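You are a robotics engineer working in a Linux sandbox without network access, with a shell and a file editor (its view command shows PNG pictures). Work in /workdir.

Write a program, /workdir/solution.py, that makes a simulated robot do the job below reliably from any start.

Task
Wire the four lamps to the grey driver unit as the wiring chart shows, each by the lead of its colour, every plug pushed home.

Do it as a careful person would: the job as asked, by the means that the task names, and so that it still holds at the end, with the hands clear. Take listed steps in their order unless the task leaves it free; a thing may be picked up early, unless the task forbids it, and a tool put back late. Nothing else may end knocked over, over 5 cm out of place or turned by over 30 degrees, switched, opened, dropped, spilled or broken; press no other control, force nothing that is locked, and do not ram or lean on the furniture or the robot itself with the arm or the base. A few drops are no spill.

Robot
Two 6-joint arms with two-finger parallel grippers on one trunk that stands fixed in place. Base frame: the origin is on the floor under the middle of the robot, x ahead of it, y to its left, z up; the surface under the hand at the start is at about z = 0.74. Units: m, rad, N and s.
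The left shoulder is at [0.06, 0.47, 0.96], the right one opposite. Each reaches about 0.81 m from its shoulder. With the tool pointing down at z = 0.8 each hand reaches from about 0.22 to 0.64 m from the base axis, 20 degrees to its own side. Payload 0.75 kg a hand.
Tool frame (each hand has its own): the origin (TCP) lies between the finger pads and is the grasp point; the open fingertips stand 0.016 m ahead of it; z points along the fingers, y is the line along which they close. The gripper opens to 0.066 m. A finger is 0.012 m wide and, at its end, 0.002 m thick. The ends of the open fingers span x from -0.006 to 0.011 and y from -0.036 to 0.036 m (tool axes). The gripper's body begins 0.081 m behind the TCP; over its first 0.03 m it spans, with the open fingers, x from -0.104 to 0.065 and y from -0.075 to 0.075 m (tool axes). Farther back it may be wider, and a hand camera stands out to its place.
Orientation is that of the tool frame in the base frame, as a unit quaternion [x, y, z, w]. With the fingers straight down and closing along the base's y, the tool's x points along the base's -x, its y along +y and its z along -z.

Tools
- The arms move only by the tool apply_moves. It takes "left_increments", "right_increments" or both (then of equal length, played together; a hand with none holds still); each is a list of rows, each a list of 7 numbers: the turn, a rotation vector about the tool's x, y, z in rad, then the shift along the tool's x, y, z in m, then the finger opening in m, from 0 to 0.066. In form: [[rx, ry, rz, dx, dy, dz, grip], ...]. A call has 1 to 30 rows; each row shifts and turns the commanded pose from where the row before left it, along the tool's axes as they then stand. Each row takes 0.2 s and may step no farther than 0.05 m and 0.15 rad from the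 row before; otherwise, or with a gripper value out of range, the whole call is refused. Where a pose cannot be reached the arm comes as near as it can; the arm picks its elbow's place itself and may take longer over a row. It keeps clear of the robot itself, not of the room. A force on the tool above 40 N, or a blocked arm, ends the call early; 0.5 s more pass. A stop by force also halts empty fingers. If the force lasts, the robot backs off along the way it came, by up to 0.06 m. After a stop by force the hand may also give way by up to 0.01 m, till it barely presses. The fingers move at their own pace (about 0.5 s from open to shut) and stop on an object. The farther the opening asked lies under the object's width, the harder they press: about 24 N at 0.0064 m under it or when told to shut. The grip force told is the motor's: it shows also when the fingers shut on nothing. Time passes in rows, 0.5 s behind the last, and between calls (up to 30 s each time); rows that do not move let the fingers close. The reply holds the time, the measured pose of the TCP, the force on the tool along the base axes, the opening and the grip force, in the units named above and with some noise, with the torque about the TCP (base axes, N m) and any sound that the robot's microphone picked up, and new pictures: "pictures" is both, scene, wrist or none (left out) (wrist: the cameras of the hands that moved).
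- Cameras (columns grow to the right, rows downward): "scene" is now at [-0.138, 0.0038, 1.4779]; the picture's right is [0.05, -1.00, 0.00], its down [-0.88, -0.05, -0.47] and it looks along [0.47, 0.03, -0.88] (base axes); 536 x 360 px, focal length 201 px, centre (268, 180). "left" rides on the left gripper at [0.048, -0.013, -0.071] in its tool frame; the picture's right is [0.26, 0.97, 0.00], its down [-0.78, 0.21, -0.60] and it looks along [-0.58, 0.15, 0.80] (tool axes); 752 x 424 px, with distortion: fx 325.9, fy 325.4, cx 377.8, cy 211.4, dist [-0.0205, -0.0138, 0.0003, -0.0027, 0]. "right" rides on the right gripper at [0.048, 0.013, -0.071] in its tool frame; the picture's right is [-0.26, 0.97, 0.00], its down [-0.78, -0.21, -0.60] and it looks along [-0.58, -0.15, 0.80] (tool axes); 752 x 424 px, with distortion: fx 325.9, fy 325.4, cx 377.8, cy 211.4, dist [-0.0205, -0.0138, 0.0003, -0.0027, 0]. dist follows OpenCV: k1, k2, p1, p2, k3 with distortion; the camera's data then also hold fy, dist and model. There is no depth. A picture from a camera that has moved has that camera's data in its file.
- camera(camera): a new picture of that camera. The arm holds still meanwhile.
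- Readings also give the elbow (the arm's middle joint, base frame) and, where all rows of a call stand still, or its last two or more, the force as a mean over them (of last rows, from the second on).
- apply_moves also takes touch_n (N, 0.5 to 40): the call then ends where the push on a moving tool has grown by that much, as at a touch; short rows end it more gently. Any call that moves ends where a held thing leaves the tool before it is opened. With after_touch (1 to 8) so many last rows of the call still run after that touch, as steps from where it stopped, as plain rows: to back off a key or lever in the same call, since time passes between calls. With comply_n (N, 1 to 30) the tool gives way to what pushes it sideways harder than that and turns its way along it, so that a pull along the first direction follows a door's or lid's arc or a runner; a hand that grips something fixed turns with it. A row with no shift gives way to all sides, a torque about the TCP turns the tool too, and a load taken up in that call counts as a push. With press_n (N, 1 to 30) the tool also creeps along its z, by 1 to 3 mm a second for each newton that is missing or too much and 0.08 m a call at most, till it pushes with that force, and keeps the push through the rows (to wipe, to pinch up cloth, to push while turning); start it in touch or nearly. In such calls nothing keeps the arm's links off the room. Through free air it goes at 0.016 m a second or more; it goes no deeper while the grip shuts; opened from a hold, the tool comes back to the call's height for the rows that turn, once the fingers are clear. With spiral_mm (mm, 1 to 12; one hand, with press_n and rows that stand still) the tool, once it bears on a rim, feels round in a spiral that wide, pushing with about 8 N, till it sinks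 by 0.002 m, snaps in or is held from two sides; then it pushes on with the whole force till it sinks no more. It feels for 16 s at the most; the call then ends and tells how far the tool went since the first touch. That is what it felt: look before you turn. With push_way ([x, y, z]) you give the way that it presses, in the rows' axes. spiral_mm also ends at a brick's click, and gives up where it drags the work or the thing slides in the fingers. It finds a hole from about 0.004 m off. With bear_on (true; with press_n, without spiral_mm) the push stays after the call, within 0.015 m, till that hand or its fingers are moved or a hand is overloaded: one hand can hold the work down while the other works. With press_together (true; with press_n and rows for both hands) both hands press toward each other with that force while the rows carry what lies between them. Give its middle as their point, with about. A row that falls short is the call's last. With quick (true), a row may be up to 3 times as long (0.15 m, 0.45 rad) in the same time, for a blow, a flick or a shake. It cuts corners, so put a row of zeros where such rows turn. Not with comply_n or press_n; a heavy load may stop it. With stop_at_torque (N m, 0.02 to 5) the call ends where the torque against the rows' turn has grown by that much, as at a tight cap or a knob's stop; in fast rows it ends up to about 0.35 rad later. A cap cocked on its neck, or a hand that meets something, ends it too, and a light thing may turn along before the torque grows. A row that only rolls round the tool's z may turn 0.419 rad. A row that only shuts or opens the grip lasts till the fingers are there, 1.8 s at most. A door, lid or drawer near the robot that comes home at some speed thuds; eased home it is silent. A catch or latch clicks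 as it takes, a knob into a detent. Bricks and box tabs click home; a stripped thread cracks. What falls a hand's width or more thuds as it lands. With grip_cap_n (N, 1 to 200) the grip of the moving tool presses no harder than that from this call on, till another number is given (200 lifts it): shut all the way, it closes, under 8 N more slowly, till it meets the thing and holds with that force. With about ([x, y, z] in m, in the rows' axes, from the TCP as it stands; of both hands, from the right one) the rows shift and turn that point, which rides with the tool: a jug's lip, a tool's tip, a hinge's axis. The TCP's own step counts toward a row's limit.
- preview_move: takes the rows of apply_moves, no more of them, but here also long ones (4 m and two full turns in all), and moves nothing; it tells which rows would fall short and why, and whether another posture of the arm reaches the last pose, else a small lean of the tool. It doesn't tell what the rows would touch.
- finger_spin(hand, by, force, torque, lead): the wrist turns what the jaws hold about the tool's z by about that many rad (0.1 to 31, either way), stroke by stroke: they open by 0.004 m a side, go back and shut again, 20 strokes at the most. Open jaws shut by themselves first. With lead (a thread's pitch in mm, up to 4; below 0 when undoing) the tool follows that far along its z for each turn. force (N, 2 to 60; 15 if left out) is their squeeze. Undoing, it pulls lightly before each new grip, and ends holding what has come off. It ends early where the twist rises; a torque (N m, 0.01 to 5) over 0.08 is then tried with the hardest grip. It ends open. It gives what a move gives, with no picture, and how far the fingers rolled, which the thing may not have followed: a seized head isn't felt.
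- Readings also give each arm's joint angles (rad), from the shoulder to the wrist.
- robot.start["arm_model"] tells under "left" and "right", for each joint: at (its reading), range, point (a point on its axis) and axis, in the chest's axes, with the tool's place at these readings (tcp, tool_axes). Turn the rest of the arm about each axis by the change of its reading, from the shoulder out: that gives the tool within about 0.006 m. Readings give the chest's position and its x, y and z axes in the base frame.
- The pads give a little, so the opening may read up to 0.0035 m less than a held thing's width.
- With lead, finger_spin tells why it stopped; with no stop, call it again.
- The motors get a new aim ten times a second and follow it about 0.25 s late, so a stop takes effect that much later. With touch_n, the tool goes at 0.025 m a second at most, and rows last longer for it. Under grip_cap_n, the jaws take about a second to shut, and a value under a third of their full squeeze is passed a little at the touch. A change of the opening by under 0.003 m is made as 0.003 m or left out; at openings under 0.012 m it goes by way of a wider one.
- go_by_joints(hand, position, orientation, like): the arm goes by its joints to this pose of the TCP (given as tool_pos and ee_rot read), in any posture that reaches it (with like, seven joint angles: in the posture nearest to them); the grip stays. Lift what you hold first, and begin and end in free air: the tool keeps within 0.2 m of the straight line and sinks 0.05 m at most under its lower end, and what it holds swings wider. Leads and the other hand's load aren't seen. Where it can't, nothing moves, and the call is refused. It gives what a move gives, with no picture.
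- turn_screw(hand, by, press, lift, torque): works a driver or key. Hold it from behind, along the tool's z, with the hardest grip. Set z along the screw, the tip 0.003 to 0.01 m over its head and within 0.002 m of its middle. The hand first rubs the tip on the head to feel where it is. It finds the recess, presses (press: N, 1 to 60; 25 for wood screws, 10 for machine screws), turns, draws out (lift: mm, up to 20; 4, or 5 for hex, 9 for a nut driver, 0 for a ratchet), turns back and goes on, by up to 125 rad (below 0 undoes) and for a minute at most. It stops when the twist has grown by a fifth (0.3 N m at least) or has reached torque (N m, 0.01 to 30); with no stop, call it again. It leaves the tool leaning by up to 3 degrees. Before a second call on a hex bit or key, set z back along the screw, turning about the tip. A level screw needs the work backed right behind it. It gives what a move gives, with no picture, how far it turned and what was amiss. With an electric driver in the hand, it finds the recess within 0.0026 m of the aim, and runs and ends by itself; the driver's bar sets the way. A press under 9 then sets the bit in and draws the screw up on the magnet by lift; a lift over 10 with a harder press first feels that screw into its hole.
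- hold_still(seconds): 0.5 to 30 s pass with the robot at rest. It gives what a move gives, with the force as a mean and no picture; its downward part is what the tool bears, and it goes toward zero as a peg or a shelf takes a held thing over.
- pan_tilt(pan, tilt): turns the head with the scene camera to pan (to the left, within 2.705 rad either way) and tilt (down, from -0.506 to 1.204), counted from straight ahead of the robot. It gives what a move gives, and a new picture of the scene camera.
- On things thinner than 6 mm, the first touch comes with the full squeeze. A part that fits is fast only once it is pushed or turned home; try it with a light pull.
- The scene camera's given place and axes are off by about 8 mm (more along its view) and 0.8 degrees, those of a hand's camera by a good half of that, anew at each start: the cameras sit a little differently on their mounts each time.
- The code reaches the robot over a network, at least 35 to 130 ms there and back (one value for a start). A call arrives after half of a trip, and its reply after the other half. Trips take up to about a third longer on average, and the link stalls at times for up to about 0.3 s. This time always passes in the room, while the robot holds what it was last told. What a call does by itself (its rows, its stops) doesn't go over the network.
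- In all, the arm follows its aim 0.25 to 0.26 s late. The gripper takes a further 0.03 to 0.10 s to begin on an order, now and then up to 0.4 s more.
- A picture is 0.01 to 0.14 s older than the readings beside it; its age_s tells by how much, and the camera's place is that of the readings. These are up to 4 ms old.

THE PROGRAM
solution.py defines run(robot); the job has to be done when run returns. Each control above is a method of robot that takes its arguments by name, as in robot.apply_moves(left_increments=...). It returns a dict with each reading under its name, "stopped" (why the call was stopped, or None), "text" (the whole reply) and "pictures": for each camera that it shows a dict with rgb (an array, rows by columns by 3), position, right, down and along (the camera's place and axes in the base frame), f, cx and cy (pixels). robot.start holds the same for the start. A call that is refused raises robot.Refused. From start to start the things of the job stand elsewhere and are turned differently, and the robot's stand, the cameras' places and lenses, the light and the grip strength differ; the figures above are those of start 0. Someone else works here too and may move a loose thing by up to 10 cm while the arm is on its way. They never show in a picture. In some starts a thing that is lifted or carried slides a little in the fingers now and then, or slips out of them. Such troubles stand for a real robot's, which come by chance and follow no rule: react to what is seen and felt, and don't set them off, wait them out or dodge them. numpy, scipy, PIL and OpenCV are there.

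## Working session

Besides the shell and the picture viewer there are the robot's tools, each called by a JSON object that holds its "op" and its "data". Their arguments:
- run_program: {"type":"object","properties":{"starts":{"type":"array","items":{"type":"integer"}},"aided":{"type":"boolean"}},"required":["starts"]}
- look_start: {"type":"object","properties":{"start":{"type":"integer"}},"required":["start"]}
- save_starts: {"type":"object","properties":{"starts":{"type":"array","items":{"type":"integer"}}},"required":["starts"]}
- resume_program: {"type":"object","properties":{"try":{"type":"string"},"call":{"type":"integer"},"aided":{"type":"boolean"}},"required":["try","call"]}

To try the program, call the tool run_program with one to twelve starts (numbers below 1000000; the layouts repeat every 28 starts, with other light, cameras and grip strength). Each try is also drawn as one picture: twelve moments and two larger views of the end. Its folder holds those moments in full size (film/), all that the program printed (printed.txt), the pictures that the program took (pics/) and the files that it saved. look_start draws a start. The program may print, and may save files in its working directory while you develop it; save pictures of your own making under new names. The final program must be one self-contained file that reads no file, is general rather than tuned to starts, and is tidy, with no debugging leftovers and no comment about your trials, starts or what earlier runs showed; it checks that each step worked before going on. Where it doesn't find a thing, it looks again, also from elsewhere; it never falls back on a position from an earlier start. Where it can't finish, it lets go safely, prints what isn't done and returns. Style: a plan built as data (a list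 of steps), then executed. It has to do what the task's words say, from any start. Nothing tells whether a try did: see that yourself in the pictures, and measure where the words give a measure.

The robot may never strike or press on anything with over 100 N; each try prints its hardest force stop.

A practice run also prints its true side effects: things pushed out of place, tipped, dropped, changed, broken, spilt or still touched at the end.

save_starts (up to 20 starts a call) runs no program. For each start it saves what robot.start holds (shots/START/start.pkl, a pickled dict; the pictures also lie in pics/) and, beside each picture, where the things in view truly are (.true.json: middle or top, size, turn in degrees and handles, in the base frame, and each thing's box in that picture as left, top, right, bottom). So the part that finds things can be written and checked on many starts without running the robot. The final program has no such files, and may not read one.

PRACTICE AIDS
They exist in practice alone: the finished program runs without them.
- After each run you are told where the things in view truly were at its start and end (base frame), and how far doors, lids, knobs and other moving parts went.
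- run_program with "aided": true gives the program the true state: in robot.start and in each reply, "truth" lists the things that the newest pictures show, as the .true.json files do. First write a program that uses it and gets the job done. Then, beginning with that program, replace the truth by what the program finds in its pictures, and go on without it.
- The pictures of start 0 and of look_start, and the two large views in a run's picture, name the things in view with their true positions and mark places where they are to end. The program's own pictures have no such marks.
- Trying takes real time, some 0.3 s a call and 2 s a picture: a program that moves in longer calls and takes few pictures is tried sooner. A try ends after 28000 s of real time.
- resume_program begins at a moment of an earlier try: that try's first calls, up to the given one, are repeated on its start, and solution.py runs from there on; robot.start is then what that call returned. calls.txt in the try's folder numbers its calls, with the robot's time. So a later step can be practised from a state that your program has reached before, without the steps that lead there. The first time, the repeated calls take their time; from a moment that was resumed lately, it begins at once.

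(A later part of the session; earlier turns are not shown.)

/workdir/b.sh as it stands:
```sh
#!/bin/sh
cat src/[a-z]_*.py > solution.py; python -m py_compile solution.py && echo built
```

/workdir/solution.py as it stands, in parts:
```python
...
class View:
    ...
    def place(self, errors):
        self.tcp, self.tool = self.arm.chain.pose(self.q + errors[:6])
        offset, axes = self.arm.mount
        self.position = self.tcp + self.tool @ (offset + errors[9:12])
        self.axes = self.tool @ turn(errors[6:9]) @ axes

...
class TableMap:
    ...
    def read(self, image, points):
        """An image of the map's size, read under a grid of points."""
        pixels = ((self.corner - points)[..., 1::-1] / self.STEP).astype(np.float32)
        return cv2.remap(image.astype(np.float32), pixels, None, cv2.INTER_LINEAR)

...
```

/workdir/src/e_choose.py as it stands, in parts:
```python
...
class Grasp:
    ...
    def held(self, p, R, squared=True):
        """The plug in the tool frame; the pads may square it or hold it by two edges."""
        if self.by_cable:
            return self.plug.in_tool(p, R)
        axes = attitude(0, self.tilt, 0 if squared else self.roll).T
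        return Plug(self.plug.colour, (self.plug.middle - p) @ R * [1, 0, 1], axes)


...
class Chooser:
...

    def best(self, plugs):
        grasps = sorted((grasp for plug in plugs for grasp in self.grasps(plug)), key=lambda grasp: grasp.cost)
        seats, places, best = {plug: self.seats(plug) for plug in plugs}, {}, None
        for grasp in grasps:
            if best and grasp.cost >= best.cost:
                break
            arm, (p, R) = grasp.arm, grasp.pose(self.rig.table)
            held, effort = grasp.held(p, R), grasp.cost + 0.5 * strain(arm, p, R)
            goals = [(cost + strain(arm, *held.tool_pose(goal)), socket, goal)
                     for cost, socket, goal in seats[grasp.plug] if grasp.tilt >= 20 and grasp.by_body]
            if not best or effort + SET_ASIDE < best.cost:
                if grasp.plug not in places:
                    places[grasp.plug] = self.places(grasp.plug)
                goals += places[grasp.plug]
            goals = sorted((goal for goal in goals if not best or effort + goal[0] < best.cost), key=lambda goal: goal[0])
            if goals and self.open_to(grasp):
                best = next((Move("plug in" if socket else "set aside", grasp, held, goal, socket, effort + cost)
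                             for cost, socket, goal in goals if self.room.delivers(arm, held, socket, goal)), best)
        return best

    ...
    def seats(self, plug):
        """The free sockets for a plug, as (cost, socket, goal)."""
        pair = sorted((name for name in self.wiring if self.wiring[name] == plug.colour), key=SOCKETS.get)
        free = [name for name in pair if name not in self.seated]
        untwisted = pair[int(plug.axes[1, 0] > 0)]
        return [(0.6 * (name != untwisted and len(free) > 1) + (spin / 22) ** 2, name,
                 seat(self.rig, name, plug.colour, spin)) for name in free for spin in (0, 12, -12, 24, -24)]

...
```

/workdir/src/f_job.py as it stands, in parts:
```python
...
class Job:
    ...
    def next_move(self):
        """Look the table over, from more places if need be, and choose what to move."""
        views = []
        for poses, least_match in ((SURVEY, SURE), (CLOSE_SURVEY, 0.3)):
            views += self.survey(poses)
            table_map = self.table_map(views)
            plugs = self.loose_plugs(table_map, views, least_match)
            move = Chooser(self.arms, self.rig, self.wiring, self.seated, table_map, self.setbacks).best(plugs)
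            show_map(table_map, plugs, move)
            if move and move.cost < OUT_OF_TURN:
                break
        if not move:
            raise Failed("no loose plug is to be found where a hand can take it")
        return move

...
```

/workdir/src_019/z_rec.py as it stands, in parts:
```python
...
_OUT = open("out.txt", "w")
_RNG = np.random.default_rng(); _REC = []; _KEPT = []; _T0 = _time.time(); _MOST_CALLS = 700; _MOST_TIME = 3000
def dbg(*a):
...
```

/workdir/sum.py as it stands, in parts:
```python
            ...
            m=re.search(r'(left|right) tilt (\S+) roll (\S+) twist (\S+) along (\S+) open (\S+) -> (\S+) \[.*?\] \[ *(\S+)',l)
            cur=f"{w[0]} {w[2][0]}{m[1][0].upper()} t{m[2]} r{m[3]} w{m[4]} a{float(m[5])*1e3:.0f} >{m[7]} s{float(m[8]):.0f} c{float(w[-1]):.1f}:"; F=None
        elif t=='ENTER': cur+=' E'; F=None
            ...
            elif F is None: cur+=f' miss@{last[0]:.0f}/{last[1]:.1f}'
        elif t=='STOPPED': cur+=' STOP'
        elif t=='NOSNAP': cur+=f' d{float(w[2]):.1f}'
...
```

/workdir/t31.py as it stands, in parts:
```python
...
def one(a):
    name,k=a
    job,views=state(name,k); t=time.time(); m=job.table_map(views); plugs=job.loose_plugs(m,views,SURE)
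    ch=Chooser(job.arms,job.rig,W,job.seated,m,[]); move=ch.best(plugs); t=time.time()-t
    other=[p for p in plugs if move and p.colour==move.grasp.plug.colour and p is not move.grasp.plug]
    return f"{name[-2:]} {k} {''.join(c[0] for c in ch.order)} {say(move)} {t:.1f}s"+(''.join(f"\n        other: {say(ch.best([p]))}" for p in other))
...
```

```bash
cd /workdir && python - <<'E'
f='src/e_choose.py'; s=open(f).read()
def sub(a,b):
    global s
    assert s.count(a)==1,(a,s.count(a)); s=s.replace(a,b)
sub('''    def best(self, plugs):
''','''    def choose(self, plugs):
        """The next move. A lead's awkward end goes first, before the other end drags it to a worse place."""
        move = self.best(plugs)
        if move and move.socket:
            other = self.best([plug for plug in plugs if plug.colour == move.held.colour and plug is not move.grasp.plug])
            if other and other.socket and other.cost < move.cost + 3.5:
                return other
        return move

    def best(self, plugs):
''')
sub('''(0.6 * (name != untwisted and len(free) > 1)''','''(2.0 * (name != untwisted and len(free) > 1)''')
open(f,'w').write(s)
f='src/f_job.py'; s=open(f).read()
sub('self.setbacks).best(plugs)','self.setbacks).choose(plugs)')
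open(f,'w').write(s)
f='src/z_rec.py'; s=open(f).read()
sub('_RNG = np.random.default_rng(); ','')
sub('_MOST_CALLS = 700; _MOST_TIME = 3000','_MOST_CALLS = 850; _MOST_TIME = 3300')
open(f,'w').write(s)
f='sum.py'; s=open(f).read()
sub('''c{float(w[-1]):.1f}:"''','''c{float(w[-1]):.1f}{' '+w[-4] if w[-4]!='plug_in' else ''}:"''')
sub('''        elif t=='STOPPED\'''','''        elif t=='GRIP' and not 11.3<float(w[2])<12.8: cur+=f' g{float(w[2]):.1f}'
        elif t=='STOPPED\'''')
open(f,'w').write(s)
E
sed -i 's/move=ch.best(plugs)/move=ch.choose(plugs)/' t31.py; python t31.py | grep -v other; ./b.sh; python -m pyflakes solution.py 2>&1 | head
```

```text
28 63 ygbr yellow [0.464 0.299] 79 left t20 r-24 w0 spot[0. 0. 0.] -> B [0.487 0.057] 0 cost 3.0 3.2 3.0s
29 63 ygrb yellow [0.473 0.228] 76 left t20 r-12 w15 spot[0. 0. 0.] -> B [ 0.49  -0.044] 1 cost 2.0 3.6 2.3s
30 59 yrgb yellow [0.441 0.232] 91 left t30 r-12 w-15 spot[0. 0. 0.] -> B [0.487 0.104] 0 cost 1.4 1.4 2.6s
31 63 ybgr yellow [0.455 0.177] 84 left t30 r-12 w-15 spot[-5. -0. -0.] -> B [0.487 0.048] -0 cost 1.6 1.7 2.9s
32 63 yrgb yellow [ 0.444 -0.062] -92 left t30 r12 w0 spot[0. 0. 0.] -> B [0.488 0.052] -0 cost 0.8 2.9 2.7s
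33 63 ygrb yellow [ 0.447 -0.232] -91 right t30 r24 w15 spot[0. 0. 0.] -> 3 [ 0.49  -0.098] -0 cost 3.3 3.3 2.9s
34 63 ygrb yellow [ 0.331 -0.204] -95 right t30 r0 w0 spot[0. 0. 0.] -> 3 [ 0.489 -0.091] 1 cost 0.5 0.5 2.2s
35 57 ygrb yellow [0.411 0.263] 93 left t30 r0 w-15 spot[-9. -0. -0.] -> B [0.482 0.159] 0 cost 3.1 3.1 2.6s
36 63 yrbg yellow [ 0.487 -0.215] -83 right t20 r24 w0 spot[0. 0. 0.] -> 3 [ 0.488 -0.093] 0 cost 3.0 3.0 3.3s
37 57 ygrb yellow [0.449 0.316] 89 left t20 r-24 w-15 spot[0. 0. 0.] -> B [0.488 0.155] 0 cost 3.4 3.4 4.3s
38 63 ygrb yellow [ 0.401 -0.249] -90 right t30 r0 w0 spot[0. 0. 0.] -> 3 [ 0.484 -0.096] -0 cost 0.6 0.6 2.3s
39 63 ygrb yellow [ 0.387 -0.067] -90 right t20 r12 w0 spot[-5. -0. -0.] -> 3 [ 0.485 -0.096] 0 cost 2.7 2.8 2.3s
40 63 ygrb yellow [0.489 0.324] 72 left t20 r-24 w0 spot[0. 0. 0.] -> B [0.483 0.055] 0 cost 3.5 3.7 3.0s
41 63 ygbr yellow [0.444 0.107] 87 left t20 r-12 w0 spot[0. 0. 0.] -> B [0.484 0.056] 0 cost 1.0 1.2 2.3s
42 63 yrgb yellow [ 0.489 -0.29 ] -82 right t20 r24 w0 spot[-5. -0. -0.] -> 3 [ 0.494 -0.147] -0 cost 3.5 3.5 2.8s
43 63 yrgb yellow [0.423 0.179] 89 left t30 r-12 w0 spot[0. 0. 0.] -> B [ 0.482 -0.049] -0 cost 1.1 2.2 2.6s
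44 63 gyrb green [ 0.434 -0.193] -92 right t30 r12 w15 spot[0. 0. 0.] -> 4 [ 0.487 -0.218] -0 cost 1.4 1.4 3.1s
45 63 ygrb yellow [0.477 0.267] 81 left t30 r-24 w-15 spot[0. 0. 0.] -> B [0.497 0.007] 0 cost 3.7 4.1 2.4s
46 63 ygrb yellow [0.453 0.182] 81 left t30 r-12 w-15 spot[0. 0. 0.] -> B [ 0.494 -0.046] 0 cost 1.6 3.0 2.4s
38 368 r red [0.191 0.273] 110 left t30 r12 w8 spot[-139.  -30.   -2.] -> None [0.29  0.274] 90 cost 3.9 7.9 3.0s
built
python3.13: No module named pyflakes
```

```bash
cd /workdir && sed -i 's/if other and other.socket and other.cost < move.cost + 3.5:/if other and other.socket not in (None, move.socket) and other.cost < move.cost + 3.5:/' src/e_choose.py && ./b.sh
```

```text
built
```

{"op": "run_program", "data": {"starts": [48,49,50,51,52,53,54,55,56,65,66,68]}}

```text
start 48: the program ran to its end; ended at 720 s after 487 calls; force stops 0; side effects: none; picture: runs/021_start48/film.png
truly, at the start (base frame, m): blue lead middle [0.225, -0.035, 0.743]; blue plug middle [0.223, 0.158, 0.746], turned -135.0 degrees; blue plug middle [0.223, -0.228, 0.746], turned -53.0 degrees; red lead middle [0.332, -0.103, 0.744]; red plug middle [0.279, 0.083, 0.746], turned -112.0 degrees; red plug middle [0.393, -0.288, 0.747], turned 109.0 degrees; green lead middle [0.407, -0.104, 0.744]; green plug middle [0.449, 0.079, 0.746], turned -8.0 degrees; green plug middle [0.337, -0.282, 0.746], turned -88.0 degrees; yellow lead middle [0.414, -0.037, 0.743]; yellow plug middle [0.399, 0.155, 0.746], turned -149.0 degrees; yellow plug middle [0.431, -0.229, 0.746], turned -53.0 degrees; brown mailer left inner wall middle [0.343, -0.377, 0.741], turned to 0.0 degrees (shut 90.0, open 0.0); socket lid middle [0.522, -0.355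, 0.794], turned to -0.0 degrees (shut 0.0, open 115.0); frosted lens middle [0.378, 0.33, 0.746], turned -90.0 degrees; brown mailer left wall top middle [0.343, -0.414, 0.741], turned to 0.0 degrees (shut 90.0, open 0.0)
truly, at the end (base frame, m): blue lead middle [0.397, 0.074, 0.769]; blue plug middle [0.487, 0.185, 0.782], turned -18.0 degrees; blue plug middle [0.487, -0.034, 0.782], turned 95.0 degrees; red lead middle [0.419, 0.019, 0.775]; red plug middle [0.487, 0.114, 0.782], turned -88.0 degrees; red plug middle [0.487, 0.039, 0.782], turned 97.0 degrees; green lead middle [0.417, -0.098, 0.772]; green plug middle [0.487, -0.069, 0.782], turned 151.0 degrees; yellow lead middle [0.388, -0.074, 0.759]; yellow plug middle [0.487, 0.003, 0.781], turned 100.0 degrees; yellow plug middle [0.487, -0.145, 0.782], turned -121.0 degrees; reflector middle [0.288, 0.385, 0.75], turned -90.0 degrees; brown mailer left wall top middle [0.343, -0.414, 0.741], turned to 0.0 degrees (shut 90.0, open 0.0); brown mailer left inner wall middle [0.343, -0.377, 0.741], turned to 0.0 degrees (shut 90.0, open 0.0); brown mailer left outer wall middle [0.343, -0.452, 0.741], turned to -0.0 degrees (shut 90.0, open 0.0); brown mailer left front ear middle [0.256, -0.466, 0.741], turned to -0.0 degrees (shut 90.0, open 0.0)
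truly, parts that move: brown mailer left inner wall turns from 90 (shut) to 0 (open) degrees: 0 at the start, 0 to 0 on the way, 0 at the end; socket lid turns from 0 (shut) to 115 (open) degrees: -0 at the start, -0 to -0 on the way, -0 at the end; brown mailer left wall top turns from 90 (shut) to 0 (open) degrees: 0 at the start, 0 to 0 on the way, 0 at the end; brown mailer left outer wall turns from 90 (shut) to 0 (open) degrees: -0 at the start, -0 to -0 on the way, -0 at the end; brown mailer left front ear turns from 90 (shut) to 0 (open) degrees: -0 at the start, -0 to -0 on the way, -0 at the end; brown mailer left back ear turns from 90 (shut) to 0 (open) degrees: 0 at the start, 0 to 0 on the way, 0 at the end

start 49: the program ran to its end; ended at 748 s after 495 calls; force stops 0; side effects: none; picture: runs/021_start49/film.png
truly, at the start (base frame, m): blue lead middle [0.262, 0.064, 0.743]; blue plug middle [0.299, 0.254, 0.746], turned -147.0 degrees; blue plug middle [0.221, -0.124, 0.746], turned -65.0 degrees; red lead middle [0.397, 0.062, 0.745]; red plug middle [0.375, 0.254, 0.746], turned -144.0 degrees; red plug middle [0.431, -0.127, 0.746], turned -54.0 degrees; green lead middle [0.376, 0.067, 0.743]; green plug middle [0.413, 0.256, 0.746], turned -134.0 degrees; green plug middle [0.335, -0.121, 0.746], turned -57.0 degrees; yellow lead middle [0.371, -0.064, 0.743]; yellow plug middle [0.403, 0.126, 0.746], turned -152.0 degrees; yellow plug middle [0.335, -0.254, 0.746], turned -60.0 degrees; frosted lens middle [0.378, 0.33, 0.746], turned -90.0 degrees; brown mailer left inner wall middle [0.343, -0.377, 0.741], turned to 0.0 degrees (shut 90.0, open 0.0); reflector middle [0.288, 0.385, 0.75], turned -90.0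 degrees
truly, at the end (base frame, m): blue lead middle [0.396, 0.075, 0.771]; blue plug middle [0.488, 0.185, 0.782], turned 20.0 degrees; blue plug middle [0.488, -0.033, 0.782], turned 78.0 degrees; red lead middle [0.388, 0.064, 0.763]; red plug middle [0.487, 0.115, 0.781], turned -153.0 degrees; red plug middle [0.487, 0.039, 0.782], turned 91.0 degrees; green lead middle [0.386, -0.14, 0.763]; green plug middle [0.487, -0.069, 0.781], turned -177.0 degrees; green plug middle [0.488, -0.215, 0.782], turned -148.0 degrees; yellow lead middle [0.387, -0.072, 0.762]; yellow plug middle [0.487, 0.003, 0.783], turned 82.0 degrees; reflector middle [0.288, 0.385, 0.75], turned -90.0 degrees; brown mailer left wall top middle [0.343, -0.414, 0.741], turned to 0.0 degrees (shut 90.0, open 0.0); brown mailer left inner wall middle [0.343, -0.377, 0.741], turned to 0.0 degrees (shut 90.0, open 0.0); brown mailer left outer wall middle [0.343, -0.452, 0.741], turned to -0.0 degrees (shut 90.0, open 0.0); heat sink middle [0.398, 0.465, 0.763], turned -90.0 degrees
truly, parts that move: brown mailer left inner wall turns from 90 (shut) to 0 (open) degrees: 0 at the start, 0 to 0 on the way, 0 at the end; brown mailer left wall top turns from 90 (shut) to 0 (open) degrees: 0 at the start, 0 to 0 on the way, 0 at the end; brown mailer left outer wall turns from 90 (shut) to 0 (open) degrees: -0 at the start, -0 to -0 on the way, -0 at the end; brown mailer left front ear turns from 90 (shut) to 0 (open) degrees: -0 at the start, -0 to -0 on the way, -0 at the end; socket lid turns from 0 (shut) to 115 (open) degrees: -0 at the start, -0 to -0 on the way, -0 at the end

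start 50: the program ran to its end; ended at 604 s after 422 calls; force stops 0; side effects: none; picture: runs/021_start50/film.png
truly, at the start (base frame, m): blue lead middle [0.313, 0.23, 0.744]; blue plug middle [0.367, 0.411, 0.746], turned -170.0 degrees; blue plug middle [0.246, 0.052, 0.747], turned 69.0 degrees; red lead middle [0.273, 0.173, 0.743]; red plug middle [0.296, 0.363, 0.746], turned -151.0 degrees; red plug middle [0.262, -0.019, 0.746], turned -57.0 degrees; green lead middle [0.413, 0.056, 0.743]; green plug middle [0.37, 0.244, 0.746], turned -109.0 degrees; green plug middle [0.452, -0.133, 0.746], turned -35.0 degrees; yellow lead middle [0.455, 0.058, 0.743]; yellow plug middle [0.413, 0.246, 0.746], turned -123.0 degrees; yellow plug middle [0.492, -0.131, 0.746], turned -38.0 degrees; frosted lens middle [0.378, 0.48, 0.746], turned -90.0 degrees; reflector middle [0.288, 0.535, 0.75], turned -90.0 degrees; socket lid middle [0.522, -0.205, 0.794], turned to -0.0 degrees (shut 0.0, open 115.0); brown mailer left inner wall middle [0.343, -0.227, 0.741], turned to 0.0 degrees (shut 90.0, open 0.0)
truly, at the end (base frame, m): blue lead middle [0.398, 0.225, 0.766]; blue plug middle [0.487, 0.335, 0.782], turned -38.0 degrees; blue plug middle [0.488, 0.117, 0.782], turned -172.0 degrees; red lead middle [0.382, 0.224, 0.763]; red plug middle [0.487, 0.265, 0.782], turned -31.0 degrees; red plug middle [0.487, 0.189, 0.782], turned 129.0 degrees; green lead middle [0.387, 0.008, 0.763]; green plug middle [0.487, 0.081, 0.782], turned -60.0 degrees; green plug middle [0.488, -0.065, 0.782], turned -97.0 degrees; yellow lead middle [0.388, 0.075, 0.762]; yellow plug middle [0.487, 0.153, 0.782], turned -46.0 degrees; yellow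 plug middle [0.488, 0.005, 0.782], turned 90.0 degrees; brown mailer middle [0.343, -0.43, 0.741], turned -90.0 degrees; brown mailer front wall middle [0.255, -0.43, 0.741], turned to 0.0 degrees (shut 90.0, open 0.0); brown mailer left front ear middle [0.256, -0.316, 0.741], turned to -0.0 degrees (shut 90.0, open 0.0); brown mailer left outer wall middle [0.343, -0.302, 0.741], turned to -0.0 degrees (shut 90.0, open 0.0)
truly, parts that move: socket lid turns from 0 (shut) to 115 (open) degrees: -0 at the start, -0 to -0 on the way, -0 at the end; brown mailer left inner wall turns from 90 (shut) to 0 (open) degrees: 0 at the start, 0 to 0 on the way, 0 at the end; brown mailer front wall turns from 90 (shut) to 0 (open) degrees: 0 at the start, 0 to 0 on the way, 0 at the end; brown mailer left front ear turns from 90 (shut) to 0 (open) degrees: -0 at the start, -0 to -0 on the way, -0 at the end; brown mailer left outer wall turns from 90 (shut) to 0 (open) degrees: -0 at the start, -0 to -0 on the way, -0 at the end; brown mailer left wall top turns from 90 (shut) to 0 (open) degrees: 0 at the start, 0 to 0 on the way, 0 at the end

start 51: the program ran to its end; ended at 799 s after 523 calls; force stops 2, the hardest at 40 N; side effects: none; picture: runs/021_start51/film.png
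truly, at the start (base frame, m): blue lead middle [0.216, -0.035, 0.743]; red lead middle [0.324, -0.157, 0.743]; red plug middle [0.29, 0.033, 0.746], turned -120.0 degrees; red plug middle [0.354, -0.347, 0.746], turned -41.0 degrees; green lead middle [0.428, -0.157, 0.744]; green plug middle [0.443, 0.035, 0.746], turned -24.0 degrees; green plug middle [0.408, -0.348, 0.746], turned -167.0 degrees; yellow lead middle [0.427, -0.129, 0.743]; yellow plug middle [0.392, 0.06, 0.746], turned -135.0 degrees; yellow plug middle [0.457, -0.32, 0.746], turned -40.0 degrees; socket lid middle [0.522, -0.405, 0.794], turned to -0.0 degrees (shut 0.0, open 115.0); frosted lens middle [0.378, 0.28, 0.746], turned -90.0 degrees; brown mailer left inner wall middle [0.343, -0.427, 0.741], turned to 0.0 degrees (shut 90.0, open 0.0); red sample socket middle [0.518, -0.405, 0.768], turned -90.0 degrees; brown mailer left wall top middle [0.343, -0.464, 0.741], turned to 0.0 degrees (shut 90.0, open 0.0); reflector middle [0.288, 0.335, 0.75], turned -90.0 degrees
truly, at the end (base frame, m): blue lead middle [0.397, 0.026, 0.768]; blue plug middle [0.487, 0.135, 0.781], turned -126.0 degrees; blue plug middle [0.488, -0.083, 0.782], turned -111.0 degrees; red lead middle [0.382, 0.026, 0.763]; red plug middle [0.487, 0.065, 0.782], turned 19.0 degrees; red plug middle [0.487, -0.012, 0.782], turned 96.0 degrees; green lead middle [0.389, -0.181, 0.762]; green plug middle [0.488, -0.119, 0.782], turned 62.0 degrees; green plug middle [0.487, -0.265, 0.782], turned 154.0 degrees; yellow lead middle [0.398, -0.139, 0.762]; yellow plug middle [0.488, -0.047, 0.782], turned -85.0 degrees; yellow plug middle [0.488, -0.195, 0.782], turned 46.0 degrees; reflector middle [0.288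, 0.335, 0.75], turned -90.0 degrees; heat sink middle [0.398, 0.415, 0.763], turned -90.0 degrees; brown mailer left inner wall middle [0.343, -0.427, 0.741], turned to 0.0 degrees (shut 90.0, open 0.0); brown mailer left wall top middle [0.343, -0.464, 0.741], turned to 0.0 degrees (shut 90.0, open 0.0)
truly, parts that move: socket lid turns from 0 (shut) to 115 (open) degrees: -0 at the start, -0 to -0 on the way, -0 at the end; brown mailer left inner wall turns from 90 (shut) to 0 (open) degrees: 0 at the start, 0 to 0 on the way, 0 at the end; brown mailer left wall top turns from 90 (shut) to 0 (open) degrees: 0 at the start, 0 to 0 on the way, 0 at the end; brown mailer left outer wall turns from 90 (shut) to 0 (open) degrees: -0 at the start, -0 to -0 on the way, -0 at the end; brown mailer left front ear turns from 90 (shut) to 0 (open) degrees: -0 at the start, -0 to -0 on the way, -0 at the end; brown mailer left back ear turns from 90 (shut) to 0 (open) degrees: 0 at the start, 0 to 0 on the way, 0 at the end

start 52: the program ran to its end; ended at 248 s after 135 calls; force stops 1, the hardest at 59 N; side effects: none; picture: runs/021_start52/film.png
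truly, at the start (base frame, m): blue lead middle [0.239, -0.07, 0.743]; blue plug middle [0.239, 0.123, 0.746], turned -136.0 degrees; red lead middle [0.391, -0.096, 0.743]; red plug middle [0.434, 0.092, 0.746], turned -129.0 degrees; red plug middle [0.345, -0.283, 0.746], turned -76.0 degrees; green lead middle [0.377, -0.018, 0.744]; green plug middle [0.319, 0.166, 0.746], turned -2.0 degrees; green plug middle [0.432, -0.203, 0.746], turned -149.0 degrees; yellow lead middle [0.42, 0.092, 0.744]; yellow plug middle [0.494, 0.272, 0.746], turned -156.0 degrees; yellow plug middle [0.395, -0.1, 0.747], turned 60.0 degrees; frosted lens middle [0.378, 0.33, 0.746], turned -90.0 degrees; reflector middle [0.288, 0.385, 0.75], turned -90.0 degrees; brown mailer left inner wall middle [0.343, -0.377, 0.741], turned to 0.0 degrees (shut 90.0, open 0.0); bezel middle [0.488, 0.365, 0.75], turned -90.0 degrees; socket lid middle [0.522, -0.355, 0.794], turned to -0.0 degrees (shut 0.0, open 115.0)
truly, at the end (base frame, m): blue lead middle [0.239, -0.07, 0.743]; blue plug middle [0.239, 0.123, 0.746], turned -136.0 degrees; red lead middle [0.391, -0.096, 0.743]; red plug middle [0.434, 0.092, 0.746], turned -145.0 degrees; red plug middle [0.345, -0.283, 0.746], turned -80.0 degrees; green lead middle [0.377, -0.019, 0.744]; green plug middle [0.319, 0.166, 0.746], turned -123.0 degrees; green plug middle [0.432, -0.204, 0.746], turned 46.0 degrees; yellow lead middle [0.401, -0.024, 0.754]; yellow plug middle [0.439, 0.158, 0.746], turned -177.0 degrees; reflector middle [0.288, 0.385, 0.75], turned -90.0 degrees; brown mailer left wall top middle [0.343, -0.414, 0.741], turned to 0.0 degrees (shut 90.0, open 0.0); brown mailer left inner wall middle [0.343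, -0.377, 0.741], turned to 0.0 degrees (shut 90.0, open 0.0); heat sink middle [0.398, 0.465, 0.763], turned -90.0 degrees; brown mailer left outer wall middle [0.343, -0.452, 0.741], turned to -0.0 degrees (shut 90.0, open 0.0); brown mailer left front ear middle [0.256, -0.466, 0.741], turned to -0.0 degrees (shut 90.0, open 0.0)
truly, parts that move: brown mailer left inner wall turns from 90 (shut) to 0 (open) degrees: 0 at the start, 0 to 0 on the way, 0 at the end; socket lid turns from 0 (shut) to 115 (open) degrees: -0 at the start, -0 to -0 on the way, -0 at the end; brown mailer left wall top turns from 90 (shut) to 0 (open) degrees: 0 at the start, 0 to 0 on the way, 0 at the end; brown mailer left outer wall turns from 90 (shut) to 0 (open) degrees: -0 at the start, -0 to -0 on the way, -0 at the end; brown mailer left front ear turns from 90 (shut) to 0 (open) degrees: -0 at the start, -0 to -0 on the way, -0 at the end; brown mailer left back ear turns from 90 (shut) to 0 (open) degrees: 0 at the start, 0 to 0 on the way, 0 at the end
Could not wire the lamps: the left hand was stopped: stopped in row 3 (left hand): the force on the tool passed its limit at 59 N (the readings are from after the stop); the commanded pose is now the measured one. Sockets without a plug pushed home: 1 2 4 A B C D

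start 53: the program ran to its end; ended at 572 s after 400 calls; force stops 0; side effects: none; picture: runs/021_start53/film.png
truly, at the start (base frame, m): blue lead middle [0.212, 0.083, 0.743]; red lead middle [0.329, 0.062, 0.743]; red plug middle [0.366, 0.252, 0.746], turned -141.0 degrees; red plug middle [0.288, -0.126, 0.746], turned -62.0 degrees; green lead middle [0.386, -0.095, 0.743]; green plug middle [0.43, 0.092, 0.746], turned -136.0 degrees; green plug middle [0.337, -0.282, 0.746], turned -61.0 degrees; yellow lead middle [0.414, -0.036, 0.744]; yellow plug middle [0.412, 0.158, 0.746], turned -138.0 degrees; yellow plug middle [0.459, -0.224, 0.746], turned -40.0 degrees; frosted lens middle [0.378, 0.33, 0.746], turned -90.0 degrees; brown mailer left inner wall middle [0.343, -0.377, 0.741], turned to 0.0 degrees (shut 90.0, open 0.0); socket lid middle [0.522, -0.355, 0.794], turned to -0.0 degrees (shut 0.0, open 115.0); reflector middle [0.288, 0.385, 0.75], turned -90.0 degrees; bezel middle [0.488, 0.365, 0.75], turned -90.0 degrees; red sample socket middle [0.518, -0.355, 0.768], turned -90.0 degrees
truly, at the end (base frame, m): blue lead middle [0.396, 0.075, 0.768]; blue plug middle [0.487, -0.032, 0.782], turned -89.0 degrees; red lead middle [0.382, 0.077, 0.762]; red plug middle [0.487, 0.115, 0.782], turned 94.0 degrees; red plug middle [0.488, 0.039, 0.782], turned -97.0 degrees; green lead middle [0.387, -0.141, 0.763]; green plug middle [0.487, -0.069, 0.782], turned 19.0 degrees; green plug middle [0.488, -0.215, 0.782], turned -149.0 degrees; yellow lead middle [0.388, -0.071, 0.761]; yellow plug middle [0.487, 0.003, 0.782], turned 88.0 degrees; yellow plug middle [0.488, -0.145, 0.782], turned -173.0 degrees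; reflector middle [0.288, 0.385, 0.75], turned -90.0 degrees; brown mailer left wall top middle [0.343, -0.415, 0.742], turned to 0.0 degrees (shut 90.0, open 0.0); brown mailer left inner wall middle [0.343, -0.378, 0.742], turned to 0.0 degrees (shut 90.0, open 0.0); heat sink middle [0.398, 0.465, 0.763], turned -90.0 degrees; brown mailer left outer wall middle [0.343, -0.453, 0.742], turned to 0.0 degrees (shut 90.0, open 0.0)
truly, parts that move: brown mailer left inner wall turns from 90 (shut) to 0 (open) degrees: 0 at the start, 0 to 0 on the way, 0 at the end; socket lid turns from 0 (shut) to 115 (open) degrees: -0 at the start, -0 to -0 on the way, -0 at the end; brown mailer left wall top turns from 90 (shut) to 0 (open) degrees: 0 at the start, 0 to 0 on the way, 0 at the end; brown mailer left outer wall turns from 90 (shut) to 0 (open) degrees: -0 at the start, -0 to -0 on the way, 0 at the end; brown mailer left front ear turns from 90 (shut) to 0 (open) degrees: -0 at the start, -0 to -0 on the way, -0 at the end; brown mailer left back ear turns from 90 (shut) to 0 (open) degrees: 0 at the start, 0 to 0 on the way, 0 at the end

start 54: the program ran to its end; ended at 1208 s after 851 calls; force stops 0; side effects: none; picture: runs/021_start54/film.png
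truly, at the start (base frame, m): blue lead middle [0.355, 0.052, 0.744]; blue plug middle [0.377, 0.244, 0.746], turned -136.0 degrees; blue plug middle [0.318, -0.138, 0.746], turned 21.0 degrees; red lead middle [0.29, -0.056, 0.743]; red plug middle [0.276, 0.136, 0.746], turned -126.0 degrees; red plug middle [0.299, -0.249, 0.746], turned -47.0 degrees; green lead middle [0.334, 0.034, 0.743]; green plug middle [0.312, 0.223, 0.746], turned 172.0 degrees; green plug middle [0.364, -0.151, 0.746], turned -24.0 degrees; yellow lead middle [0.47, -0.1, 0.743]; yellow plug middle [0.43, 0.088, 0.746], turned -123.0 degrees; yellow plug middle [0.511, -0.289, 0.746], turned 104.0 degrees; frosted lens middle [0.378, 0.33, 0.746], turned -90.0 degrees; socket lid middle [0.522, -0.355, 0.794], turned to -0.0 degrees (shut 0.0, open 115.0); brown mailer left inner wall middle [0.343, -0.377, 0.741], turned to 0.0 degrees (shut 90.0, open 0.0); reflector middle [0.288, 0.385, 0.75], turned -90.0 degrees
truly, at the end (base frame, m): blue lead middle [0.417, 0.058, 0.768]; blue plug middle [0.487, -0.032, 0.78], turned 88.0 degrees; red lead middle [0.382, 0.074, 0.764]; red plug middle [0.487, 0.038, 0.782], turned 94.0 degrees; green lead middle [0.375, -0.053, 0.766]; green plug middle [0.475, -0.027, 0.746], turned 87.0 degrees; green plug middle [0.488, -0.069, 0.782], turned 91.0 degrees; yellow lead middle [0.387, -0.071, 0.761]; yellow plug middle [0.487, 0.003, 0.781], turned 102.0 degrees; reflector middle [0.288, 0.385, 0.75], turned -90.0 degrees; heat sink middle [0.398, 0.465, 0.763], turned -90.0 degrees; frosted lens middle [0.378, 0.33, 0.746], turned -90.0 degrees; wiring chart middle [0.757, -0.015, 0.933], turned -90.0 degrees; led module middle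 [0.288, 0.555, 0.744], turned -90.0 degrees; bezel middle [0.488, 0.365, 0.75], turned -90.0 degrees; red sample socket middle [0.519, -0.363, 0.768], turned -85.0 degrees
truly, parts that move: socket lid turns from 0 (shut) to 115 (open) degrees: -0 at the start, -0 to -0 on the way, -0 at the end; brown mailer left inner wall turns from 90 (shut) to 0 (open) degrees: 0 at the start, 0 to 0 on the way, 0 at the end; brown mailer left wall top turns from 90 (shut) to 0 (open) degrees: 0 at the start, 0 to 0 on the way, 0 at the end; brown mailer left outer wall turns from 90 (shut) to 0 (open) degrees: -0 at the start, -0 to -0 on the way, -0 at the end; brown mailer left front ear turns from 90 (shut) to 0 (open) degrees: -0 at the start, -0 to -0 on the way, -0 at the end; brown mailer left lid wing turns from 90 (shut) to 0 (open) degrees: 0 at the start, 0 to 0 on the way, 0 at the end; brown mailer left back ear turns from 90 (shut) to 0 (open) degrees: 0 at the start, 0 to 0 on the way, 0 at the end
 - _T0 > _MOST_TIME: raise RuntimeError("development guard")
                                                                   ^^^^^^^^^^^^^^^^^^^^^^^^^^^^^^^^^^^^^^^
RuntimeError: development guard

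start 55: the program ran to its end; ended at 741 s after 512 calls; force stops 1, the hardest at 40 N; side effects: none; picture: runs/021_start55/film.png
truly, at the start (base frame, m): blue lead middle [0.23, -0.003, 0.743]; blue plug middle [0.244, 0.189, 0.746], turned -140.0 degrees; blue plug middle [0.212, -0.195, 0.746], turned -58.0 degrees; red lead middle [0.308, -0.057, 0.743]; red plug middle [0.298, 0.135, 0.746], turned -127.0 degrees; red plug middle [0.314, -0.25, 0.746], turned -48.0 degrees; green lead middle [0.33, 0.153, 0.743]; green plug middle [0.319, 0.345, 0.746], turned -119.0 degrees; green plug middle [0.336, -0.04, 0.746], turned -44.0 degrees; yellow lead middle [0.414, 0.078, 0.743]; yellow plug middle [0.403, 0.271, 0.746], turned -132.0 degrees; yellow plug middle [0.421, -0.115, 0.746], turned -47.0 degrees; brown mailer left inner wall middle [0.343, -0.327, 0.741], turned to 0.0 degrees (shut 90.0, open 0.0); socket lid middle [0.522, -0.305, 0.794], turned to -0.0 degrees (shut 0.0, open 115.0); brown mailer left wall top middle [0.343, -0.364, 0.741], turned to 0.0 degrees (shut 90.0, open 0.0); frosted lens middle [0.378, 0.38, 0.746], turned -90.0 degrees
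truly, at the end (base frame, m): blue lead middle [0.397, 0.125, 0.769]; blue plug middle [0.487, 0.017, 0.782], turned 93.0 degrees; red lead middle [0.382, 0.125, 0.761]; red plug middle [0.487, 0.165, 0.782], turned 2.0 degrees; red plug middle [0.487, 0.089, 0.781], turned 25.0 degrees; green lead middle [0.389, -0.094, 0.762]; green plug middle [0.487, -0.018, 0.782], turned 84.0 degrees; yellow lead middle [0.431, -0.067, 0.776]; yellow plug middle [0.488, 0.053, 0.782], turned -165.0 degrees; yellow plug middle [0.487, -0.095, 0.781], turned -23.0 degrees; reflector middle [0.288, 0.435, 0.75], turned -90.0 degrees; brown mailer left outer wall middle [0.343, -0.402, 0.741], turned to -0.0 degrees (shut 90.0, open 0.0); frosted lens middle [0.378, 0.38, 0.746], turned -90.0 degrees; brown mailer left front ear middle [0.256, -0.416, 0.741], turned to -0.0 degrees (shut 90.0, open 0.0); brown mailer left wall top middle [0.343, -0.364, 0.741], turned to 0.0 degrees (shut 90.0, open 0.0); brown mailer left inner wall middle [0.343, -0.327, 0.741], turned to 0.0 degrees (shut 90.0, open 0.0)
truly, parts that move: brown mailer left inner wall turns from 90 (shut) to 0 (open) degrees: 0 at the start, 0 to 0 on the way, 0 at the end; socket lid turns from 0 (shut) to 115 (open) degrees: -0 at the start, -0 to -0 on the way, -0 at the end; brown mailer left wall top turns from 90 (shut) to 0 (open) degrees: 0 at the start, 0 to 0 on the way, 0 at the end; brown mailer left outer wall turns from 90 (shut) to 0 (open) degrees: -0 at the start, -0 to -0 on the way, -0 at the end; brown mailer left front ear turns from 90 (shut) to 0 (open) degrees: -0 at the start, -0 to -0 on the way, -0 at the end; brown mailer left back ear turns from 90 (shut) to 0 (open) degrees: 0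 at the start, 0 to 0 on the way, 0 at the end

start 56: the program ran to its end; ended at 676 s after 456 calls; force stops 0; side effects: none; picture: runs/021_start56/film.png
truly, at the start (base frame, m): blue lead middle [0.322, 0.12, 0.745]; blue plug middle [0.329, 0.313, 0.746], turned -128.0 degrees; blue plug middle [0.327, -0.073, 0.746], turned -112.0 degrees; red lead middle [0.269, -0.079, 0.743]; red plug middle [0.319, 0.107, 0.746], turned -131.0 degrees; green lead middle [0.368, -0.037, 0.743]; green plug middle [0.373, 0.155, 0.746], turned -124.0 degrees; green plug middle [0.359, -0.23, 0.746], turned -49.0 degrees; yellow lead middle [0.431, 0.107, 0.743]; yellow plug middle [0.466, 0.296, 0.746], turned -146.0 degrees; yellow plug middle [0.391, -0.082, 0.746], turned -61.0 degrees; frosted lens middle [0.378, 0.38, 0.746], turned -90.0 degrees; bezel middle [0.488, 0.415, 0.75], turned -90.0 degrees; reflector middle [0.288, 0.435, 0.75], turned -90.0 degrees; socket lid middle [0.522, -0.305, 0.794], turned to -0.0 degrees (shut 0.0, open 115.0); brown mailer left inner wall middle [0.343, -0.327, 0.741], turned to 0.0 degrees (shut 90.0, open 0.0)
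truly, at the end (base frame, m): blue lead middle [0.397, 0.127, 0.764]; blue plug middle [0.487, 0.018, 0.782], turned -96.0 degrees; red lead middle [0.382, 0.126, 0.764]; red plug middle [0.488, 0.165, 0.782], turned -32.0 degrees; red plug middle [0.487, 0.089, 0.782], turned 173.0 degrees; green lead middle [0.409, -0.053, 0.768]; green plug middle [0.487, -0.019, 0.781], turned 106.0 degrees; yellow lead middle [0.439, 0.0, 0.772]; yellow plug middle [0.487, 0.053, 0.782], turned 155.0 degrees; yellow plug middle [0.487, -0.093, 0.782], turned -100.0 degrees; reflector middle [0.288, 0.435, 0.75], turned -90.0 degrees; brown mailer left outer wall middle [0.342, -0.403, 0.742], turned to 0.0 degrees (shut 90.0, open 0.0); brown mailer left front ear middle [0.255, -0.418, 0.742], turned to 0.0 degrees (shut 90.0, open 0.0); brown mailer left wall top middle [0.342, -0.365, 0.742], turned to 0.0 degrees (shut 90.0, open 0.0); frosted lens middle [0.378, 0.38, 0.746], turned -90.0 degrees; brown mailer left inner wall middle [0.342, -0.328, 0.742], turned to 0.0 degrees (shut 90.0, open 0.0)
truly, parts that move: socket lid turns from 0 (shut) to 115 (open) degrees: -0 at the start, -0 to -0 on the way, -0 at the end; brown mailer left inner wall turns from 90 (shut) to 0 (open) degrees: 0 at the start, 0 to 0 on the way, 0 at the end; brown mailer left outer wall turns from 90 (shut) to 0 (open) degrees: -0 at the start, -0 to -0 on the way, 0 at the end; brown mailer left front ear turns from 90 (shut) to 0 (open) degrees: -0 at the start, -0 to -0 on the way, 0 at the end; brown mailer left wall top turns from 90 (shut) to 0 (open) degrees: 0 at the start, 0 to 0 on the way, 0 at the end; brown mailer left back ear turns from 90 (shut) to 0 (open) degrees: 0 at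 the start, 0 to 0 on the way, 0 at the end; brown mailer front wall turns from 90 (shut) to 0 (open) degrees: 0 at the start, 0 to 0 on the way, 0 at the end

start 65: the program ran to its end; ended at 727 s after 465 calls; force stops 1, the hardest at 40 N; side effects: none; picture: runs/021_start65/film.png
truly, at the start (base frame, m): blue lead middle [0.216, 0.061, 0.743]; blue plug middle [0.211, -0.13, 0.746], turned -87.0 degrees; red lead middle [0.252, 0.187, 0.743]; red plug middle [0.286, 0.376, 0.746], turned 172.0 degrees; green lead middle [0.36, 0.223, 0.743]; green plug middle [0.395, 0.412, 0.746], turned -133.0 degrees; green plug middle [0.321, 0.034, 0.746], turned -58.0 degrees; yellow lead middle [0.45, 0.122, 0.743]; yellow plug middle [0.448, 0.314, 0.746], turned -135.0 degrees; yellow plug middle [0.447, -0.071, 0.746], turned -50.0 degrees; frosted lens middle [0.378, 0.48, 0.746], turned -90.0 degrees; brown mailer left inner wall middle [0.343, -0.227, 0.741], turned to 0.0 degrees (shut 90.0, open 0.0); reflector middle [0.288, 0.535, 0.75], turned -90.0 degrees; bezel middle [0.488, 0.515, 0.75], turned -90.0 degrees; socket lid middle [0.522, -0.205, 0.794], turned to -0.0 degrees (shut 0.0, open 115.0); brown mailer left wall top middle [0.343, -0.264, 0.741], turned to 0.0 degrees (shut 90.0, open 0.0)
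truly, at the end (base frame, m): blue lead middle [0.397, 0.225, 0.769]; blue plug middle [0.488, 0.117, 0.782], turned -113.0 degrees; red lead middle [0.382, 0.226, 0.762]; red plug middle [0.488, 0.189, 0.782], turned -96.0 degrees; green lead middle [0.387, 0.01, 0.762]; green plug middle [0.488, 0.081, 0.782], turned 66.0 degrees; green plug middle [0.487, -0.064, 0.782], turned -93.0 degrees; yellow lead middle [0.388, 0.079, 0.761]; yellow plug middle [0.487, 0.153, 0.782], turned 50.0 degrees; yellow plug middle [0.487, 0.006, 0.782], turned -92.0 degrees; brown mailer middle [0.343, -0.43, 0.741], turned -90.0 degrees; brown mailer front wall middle [0.255, -0.43, 0.741], turned to 0.0 degrees (shut 90.0, open 0.0); brown mailer left front ear middle [0.256, -0.316, 0.741], turned to -0.0 degrees (shut 90.0, open 0.0); brown mailer left outer wall middle [0.343, -0.302, 0.741], turned to -0.0 degrees (shut 90.0, open 0.0); frosted lens middle [0.378, 0.48, 0.746], turned -90.0 degrees; reflector middle [0.288, 0.535, 0.75], turned -90.0 degrees
truly, parts that move: brown mailer left inner wall turns from 90 (shut) to 0 (open) degrees: 0 at the start, 0 to 0 on the way, 0 at the end; socket lid turns from 0 (shut) to 115 (open) degrees: -0 at the start, -0 to -0 on the way, -0 at the end; brown mailer left wall top turns from 90 (shut) to 0 (open) degrees: 0 at the start, 0 to 0 on the way, 0 at the end; brown mailer front wall turns from 90 (shut) to 0 (open) degrees: 0 at the start, 0 to 0 on the way, 0 at the end; brown mailer left front ear turns from 90 (shut) to 0 (open) degrees: -0 at the start, -0 to -0 on the way, -0 at the end; brown mailer left outer wall turns from 90 (shut) to 0 (open) degrees: -0 at the start, -0 to -0 on the way, -0 at the end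; brown mailer back wall turns from 90 (shut) to 0 (open) degrees: -0 at the start, -0 to -0 on the way, -0 at the end; brown mailer left back ear turns from 90 (shut) to 0 (open) degrees: 0 at the start, 0 to 0 on the way, 0 at the end

start 66: the program ran to its end; ended at 703 s after 466 calls; force stops 1, the hardest at 40 N; side effects: none; picture: runs/021_start66/film.png
truly, at the start (base frame, m): blue lead middle [0.232, 0.145, 0.744]; blue plug middle [0.244, -0.044, 0.747], turned 86.0 degrees; red lead middle [0.257, 0.055, 0.743]; red plug middle [0.284, -0.134, 0.746], turned 29.0 degrees; green lead middle [0.326, 0.044, 0.743]; green plug middle [0.33, 0.236, 0.746], turned -124.0 degrees; green plug middle [0.317, -0.149, 0.746], turned -49.0 degrees; yellow lead middle [0.409, -0.055, 0.743]; yellow plug middle [0.408, 0.137, 0.746], turned -135.0 degrees; yellow plug middle [0.405, -0.248, 0.746], turned -50.0 degrees; frosted lens middle [0.378, 0.38, 0.746], turned -90.0 degrees; socket lid middle [0.522, -0.305, 0.794], turned to -0.0 degrees (shut 0.0, open 115.0); bezel middle [0.488, 0.415, 0.75], turned -90.0 degrees; brown mailer left inner wall middle [0.343, -0.327, 0.741], turned to 0.0 degrees (shut 90.0, open 0.0); reflector middle [0.288, 0.435, 0.75], turned -90.0 degrees; red sample socket middle [0.518, -0.305, 0.768], turned -90.0 degrees
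truly, at the end (base frame, m): blue lead middle [0.397, 0.124, 0.77]; blue plug middle [0.488, 0.017, 0.782], turned -90.0 degrees; red lead middle [0.384, 0.115, 0.762]; red plug middle [0.488, 0.165, 0.782], turned -79.0 degrees; red plug middle [0.488, 0.089, 0.782], turned -65.0 degrees; green lead middle [0.387, -0.09, 0.764]; green plug middle [0.487, -0.019, 0.782], turned 87.0 degrees; green plug middle [0.488, -0.165, 0.782], turned -129.0 degrees; yellow lead middle [0.387, -0.021, 0.761]; yellow plug middle [0.488, 0.053, 0.782], turned -88.0 degrees; yellow plug middle [0.487, -0.095, 0.782], turned -109.0 degrees; reflector middle [0.288, 0.435, 0.75], turned -90.0 degrees; brown mailer left outer wall middle [0.343, -0.402, 0.741], turned to -0.0 degrees (shut 90.0, open 0.0); brown mailer left wall top middle [0.343, -0.364, 0.741], turned to 0.0 degrees (shut 90.0, open 0.0); frosted lens middle [0.378, 0.38, 0.746], turned -90.0 degrees; brown mailer left front ear middle [0.256, -0.416, 0.741], turned to -0.0 degrees (shut 90.0, open 0.0)
truly, parts that move: socket lid turns from 0 (shut) to 115 (open) degrees: -0 at the start, -0 to -0 on the way, -0 at the end; brown mailer left inner wall turns from 90 (shut) to 0 (open) degrees: 0 at the start, 0 to 0 on the way, 0 at the end; brown mailer left outer wall turns from 90 (shut) to 0 (open) degrees: -0 at the start, -0 to -0 on the way, -0 at the end; brown mailer left front ear turns from 90 (shut) to 0 (open) degrees: -0 at the start, -0 to -0 on the way, -0 at the end; brown mailer left wall top turns from 90 (shut) to 0 (open) degrees: 0 at the start, 0 to 0 on the way, 0 at the end; brown mailer left back ear turns from 90 (shut) to 0 (open) degrees: 0 at the start, 0 to 0 on the way, 0 at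 the end; brown mailer front wall turns from 90 (shut) to 0 (open) degrees: 0 at the start, 0 to 0 on the way, 0 at the end

start 68: the program ran to its end; ended at 718 s after 505 calls; force stops 0; side effects: none; picture: runs/021_start68/film.png
truly, at the start (base frame, m): blue lead middle [0.246, -0.023, 0.743]; blue plug middle [0.248, 0.17, 0.746], turned -137.0 degrees; blue plug middle [0.239, -0.216, 0.746], turned -54.0 degrees; red lead middle [0.306, -0.034, 0.743]; red plug middle [0.322, 0.158, 0.746], turned -135.0 degrees; red plug middle [0.286, -0.226, 0.746], turned -56.0 degrees; green lead middle [0.394, 0.079, 0.743]; green plug middle [0.451, 0.263, 0.746], turned -140.0 degrees; green plug middle [0.332, -0.103, 0.746], turned -65.0 degrees; yellow lead middle [0.438, 0.139, 0.743]; yellow plug middle [0.496, 0.323, 0.746], turned -153.0 degrees; yellow plug middle [0.377, -0.044, 0.746], turned -68.0 degrees; socket lid middle [0.522, -0.305, 0.794], turned to -0.0 degrees (shut 0.0, open 115.0); brown mailer left inner wall middle [0.343, -0.327, 0.741], turned to 0.0 degrees (shut 90.0, open 0.0); red sample socket middle [0.518, -0.305, 0.768], turned -90.0 degrees; brown mailer left wall top middle [0.343, -0.364, 0.741], turned to 0.0 degrees (shut 90.0, open 0.0)
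truly, at the end (base frame, m): blue lead middle [0.395, 0.125, 0.776]; blue plug middle [0.488, 0.235, 0.782], turned 14.0 degrees; blue plug middle [0.488, 0.017, 0.782], turned 92.0 degrees; red lead middle [0.381, 0.125, 0.768]; red plug middle [0.488, 0.165, 0.782], turned 90.0 degrees; red plug middle [0.487, 0.089, 0.782], turned 91.0 degrees; green lead middle [0.41, -0.081, 0.763]; green plug middle [0.487, -0.019, 0.783], turned 81.0 degrees; green plug middle [0.487, -0.165, 0.782], turned 145.0 degrees; yellow lead middle [0.436, -0.072, 0.759]; yellow plug middle [0.488, -0.095, 0.782], turned -107.0 degrees; yellow plug middle [0.488, 0.053, 0.782], turned 46.0 degrees; reflector middle [0.288, 0.435, 0.75], turned -90.0 degrees; brown mailer left outer wall middle [0.343, -0.402, 0.741], turned to -0.0 degrees (shut 90.0, open 0.0); brown mailer left wall top middle [0.343, -0.364, 0.741], turned to 0.0 degrees (shut 90.0, open 0.0); brown mailer left front ear middle [0.256, -0.416, 0.741], turned to -0.0 degrees (shut 90.0, open 0.0)
truly, parts that move: socket lid turns from 0 (shut) to 115 (open) degrees: -0 at the start, -0 to -0 on the way, -0 at the end; brown mailer left inner wall turns from 90 (shut) to 0 (open) degrees: 0 at the start, 0 to 0 on the way, 0 at the end; brown mailer left wall top turns from 90 (shut) to 0 (open) degrees: 0 at the start, 0 to 0 on the way, 0 at the end; brown mailer left outer wall turns from 90 (shut) to 0 (open) degrees: -0 at the start, -0 to -0 on the way, -0 at the end; brown mailer left front ear turns from 90 (shut) to 0 (open) degrees: -0 at the start, -0 to -0 on the way, -0 at the end
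```

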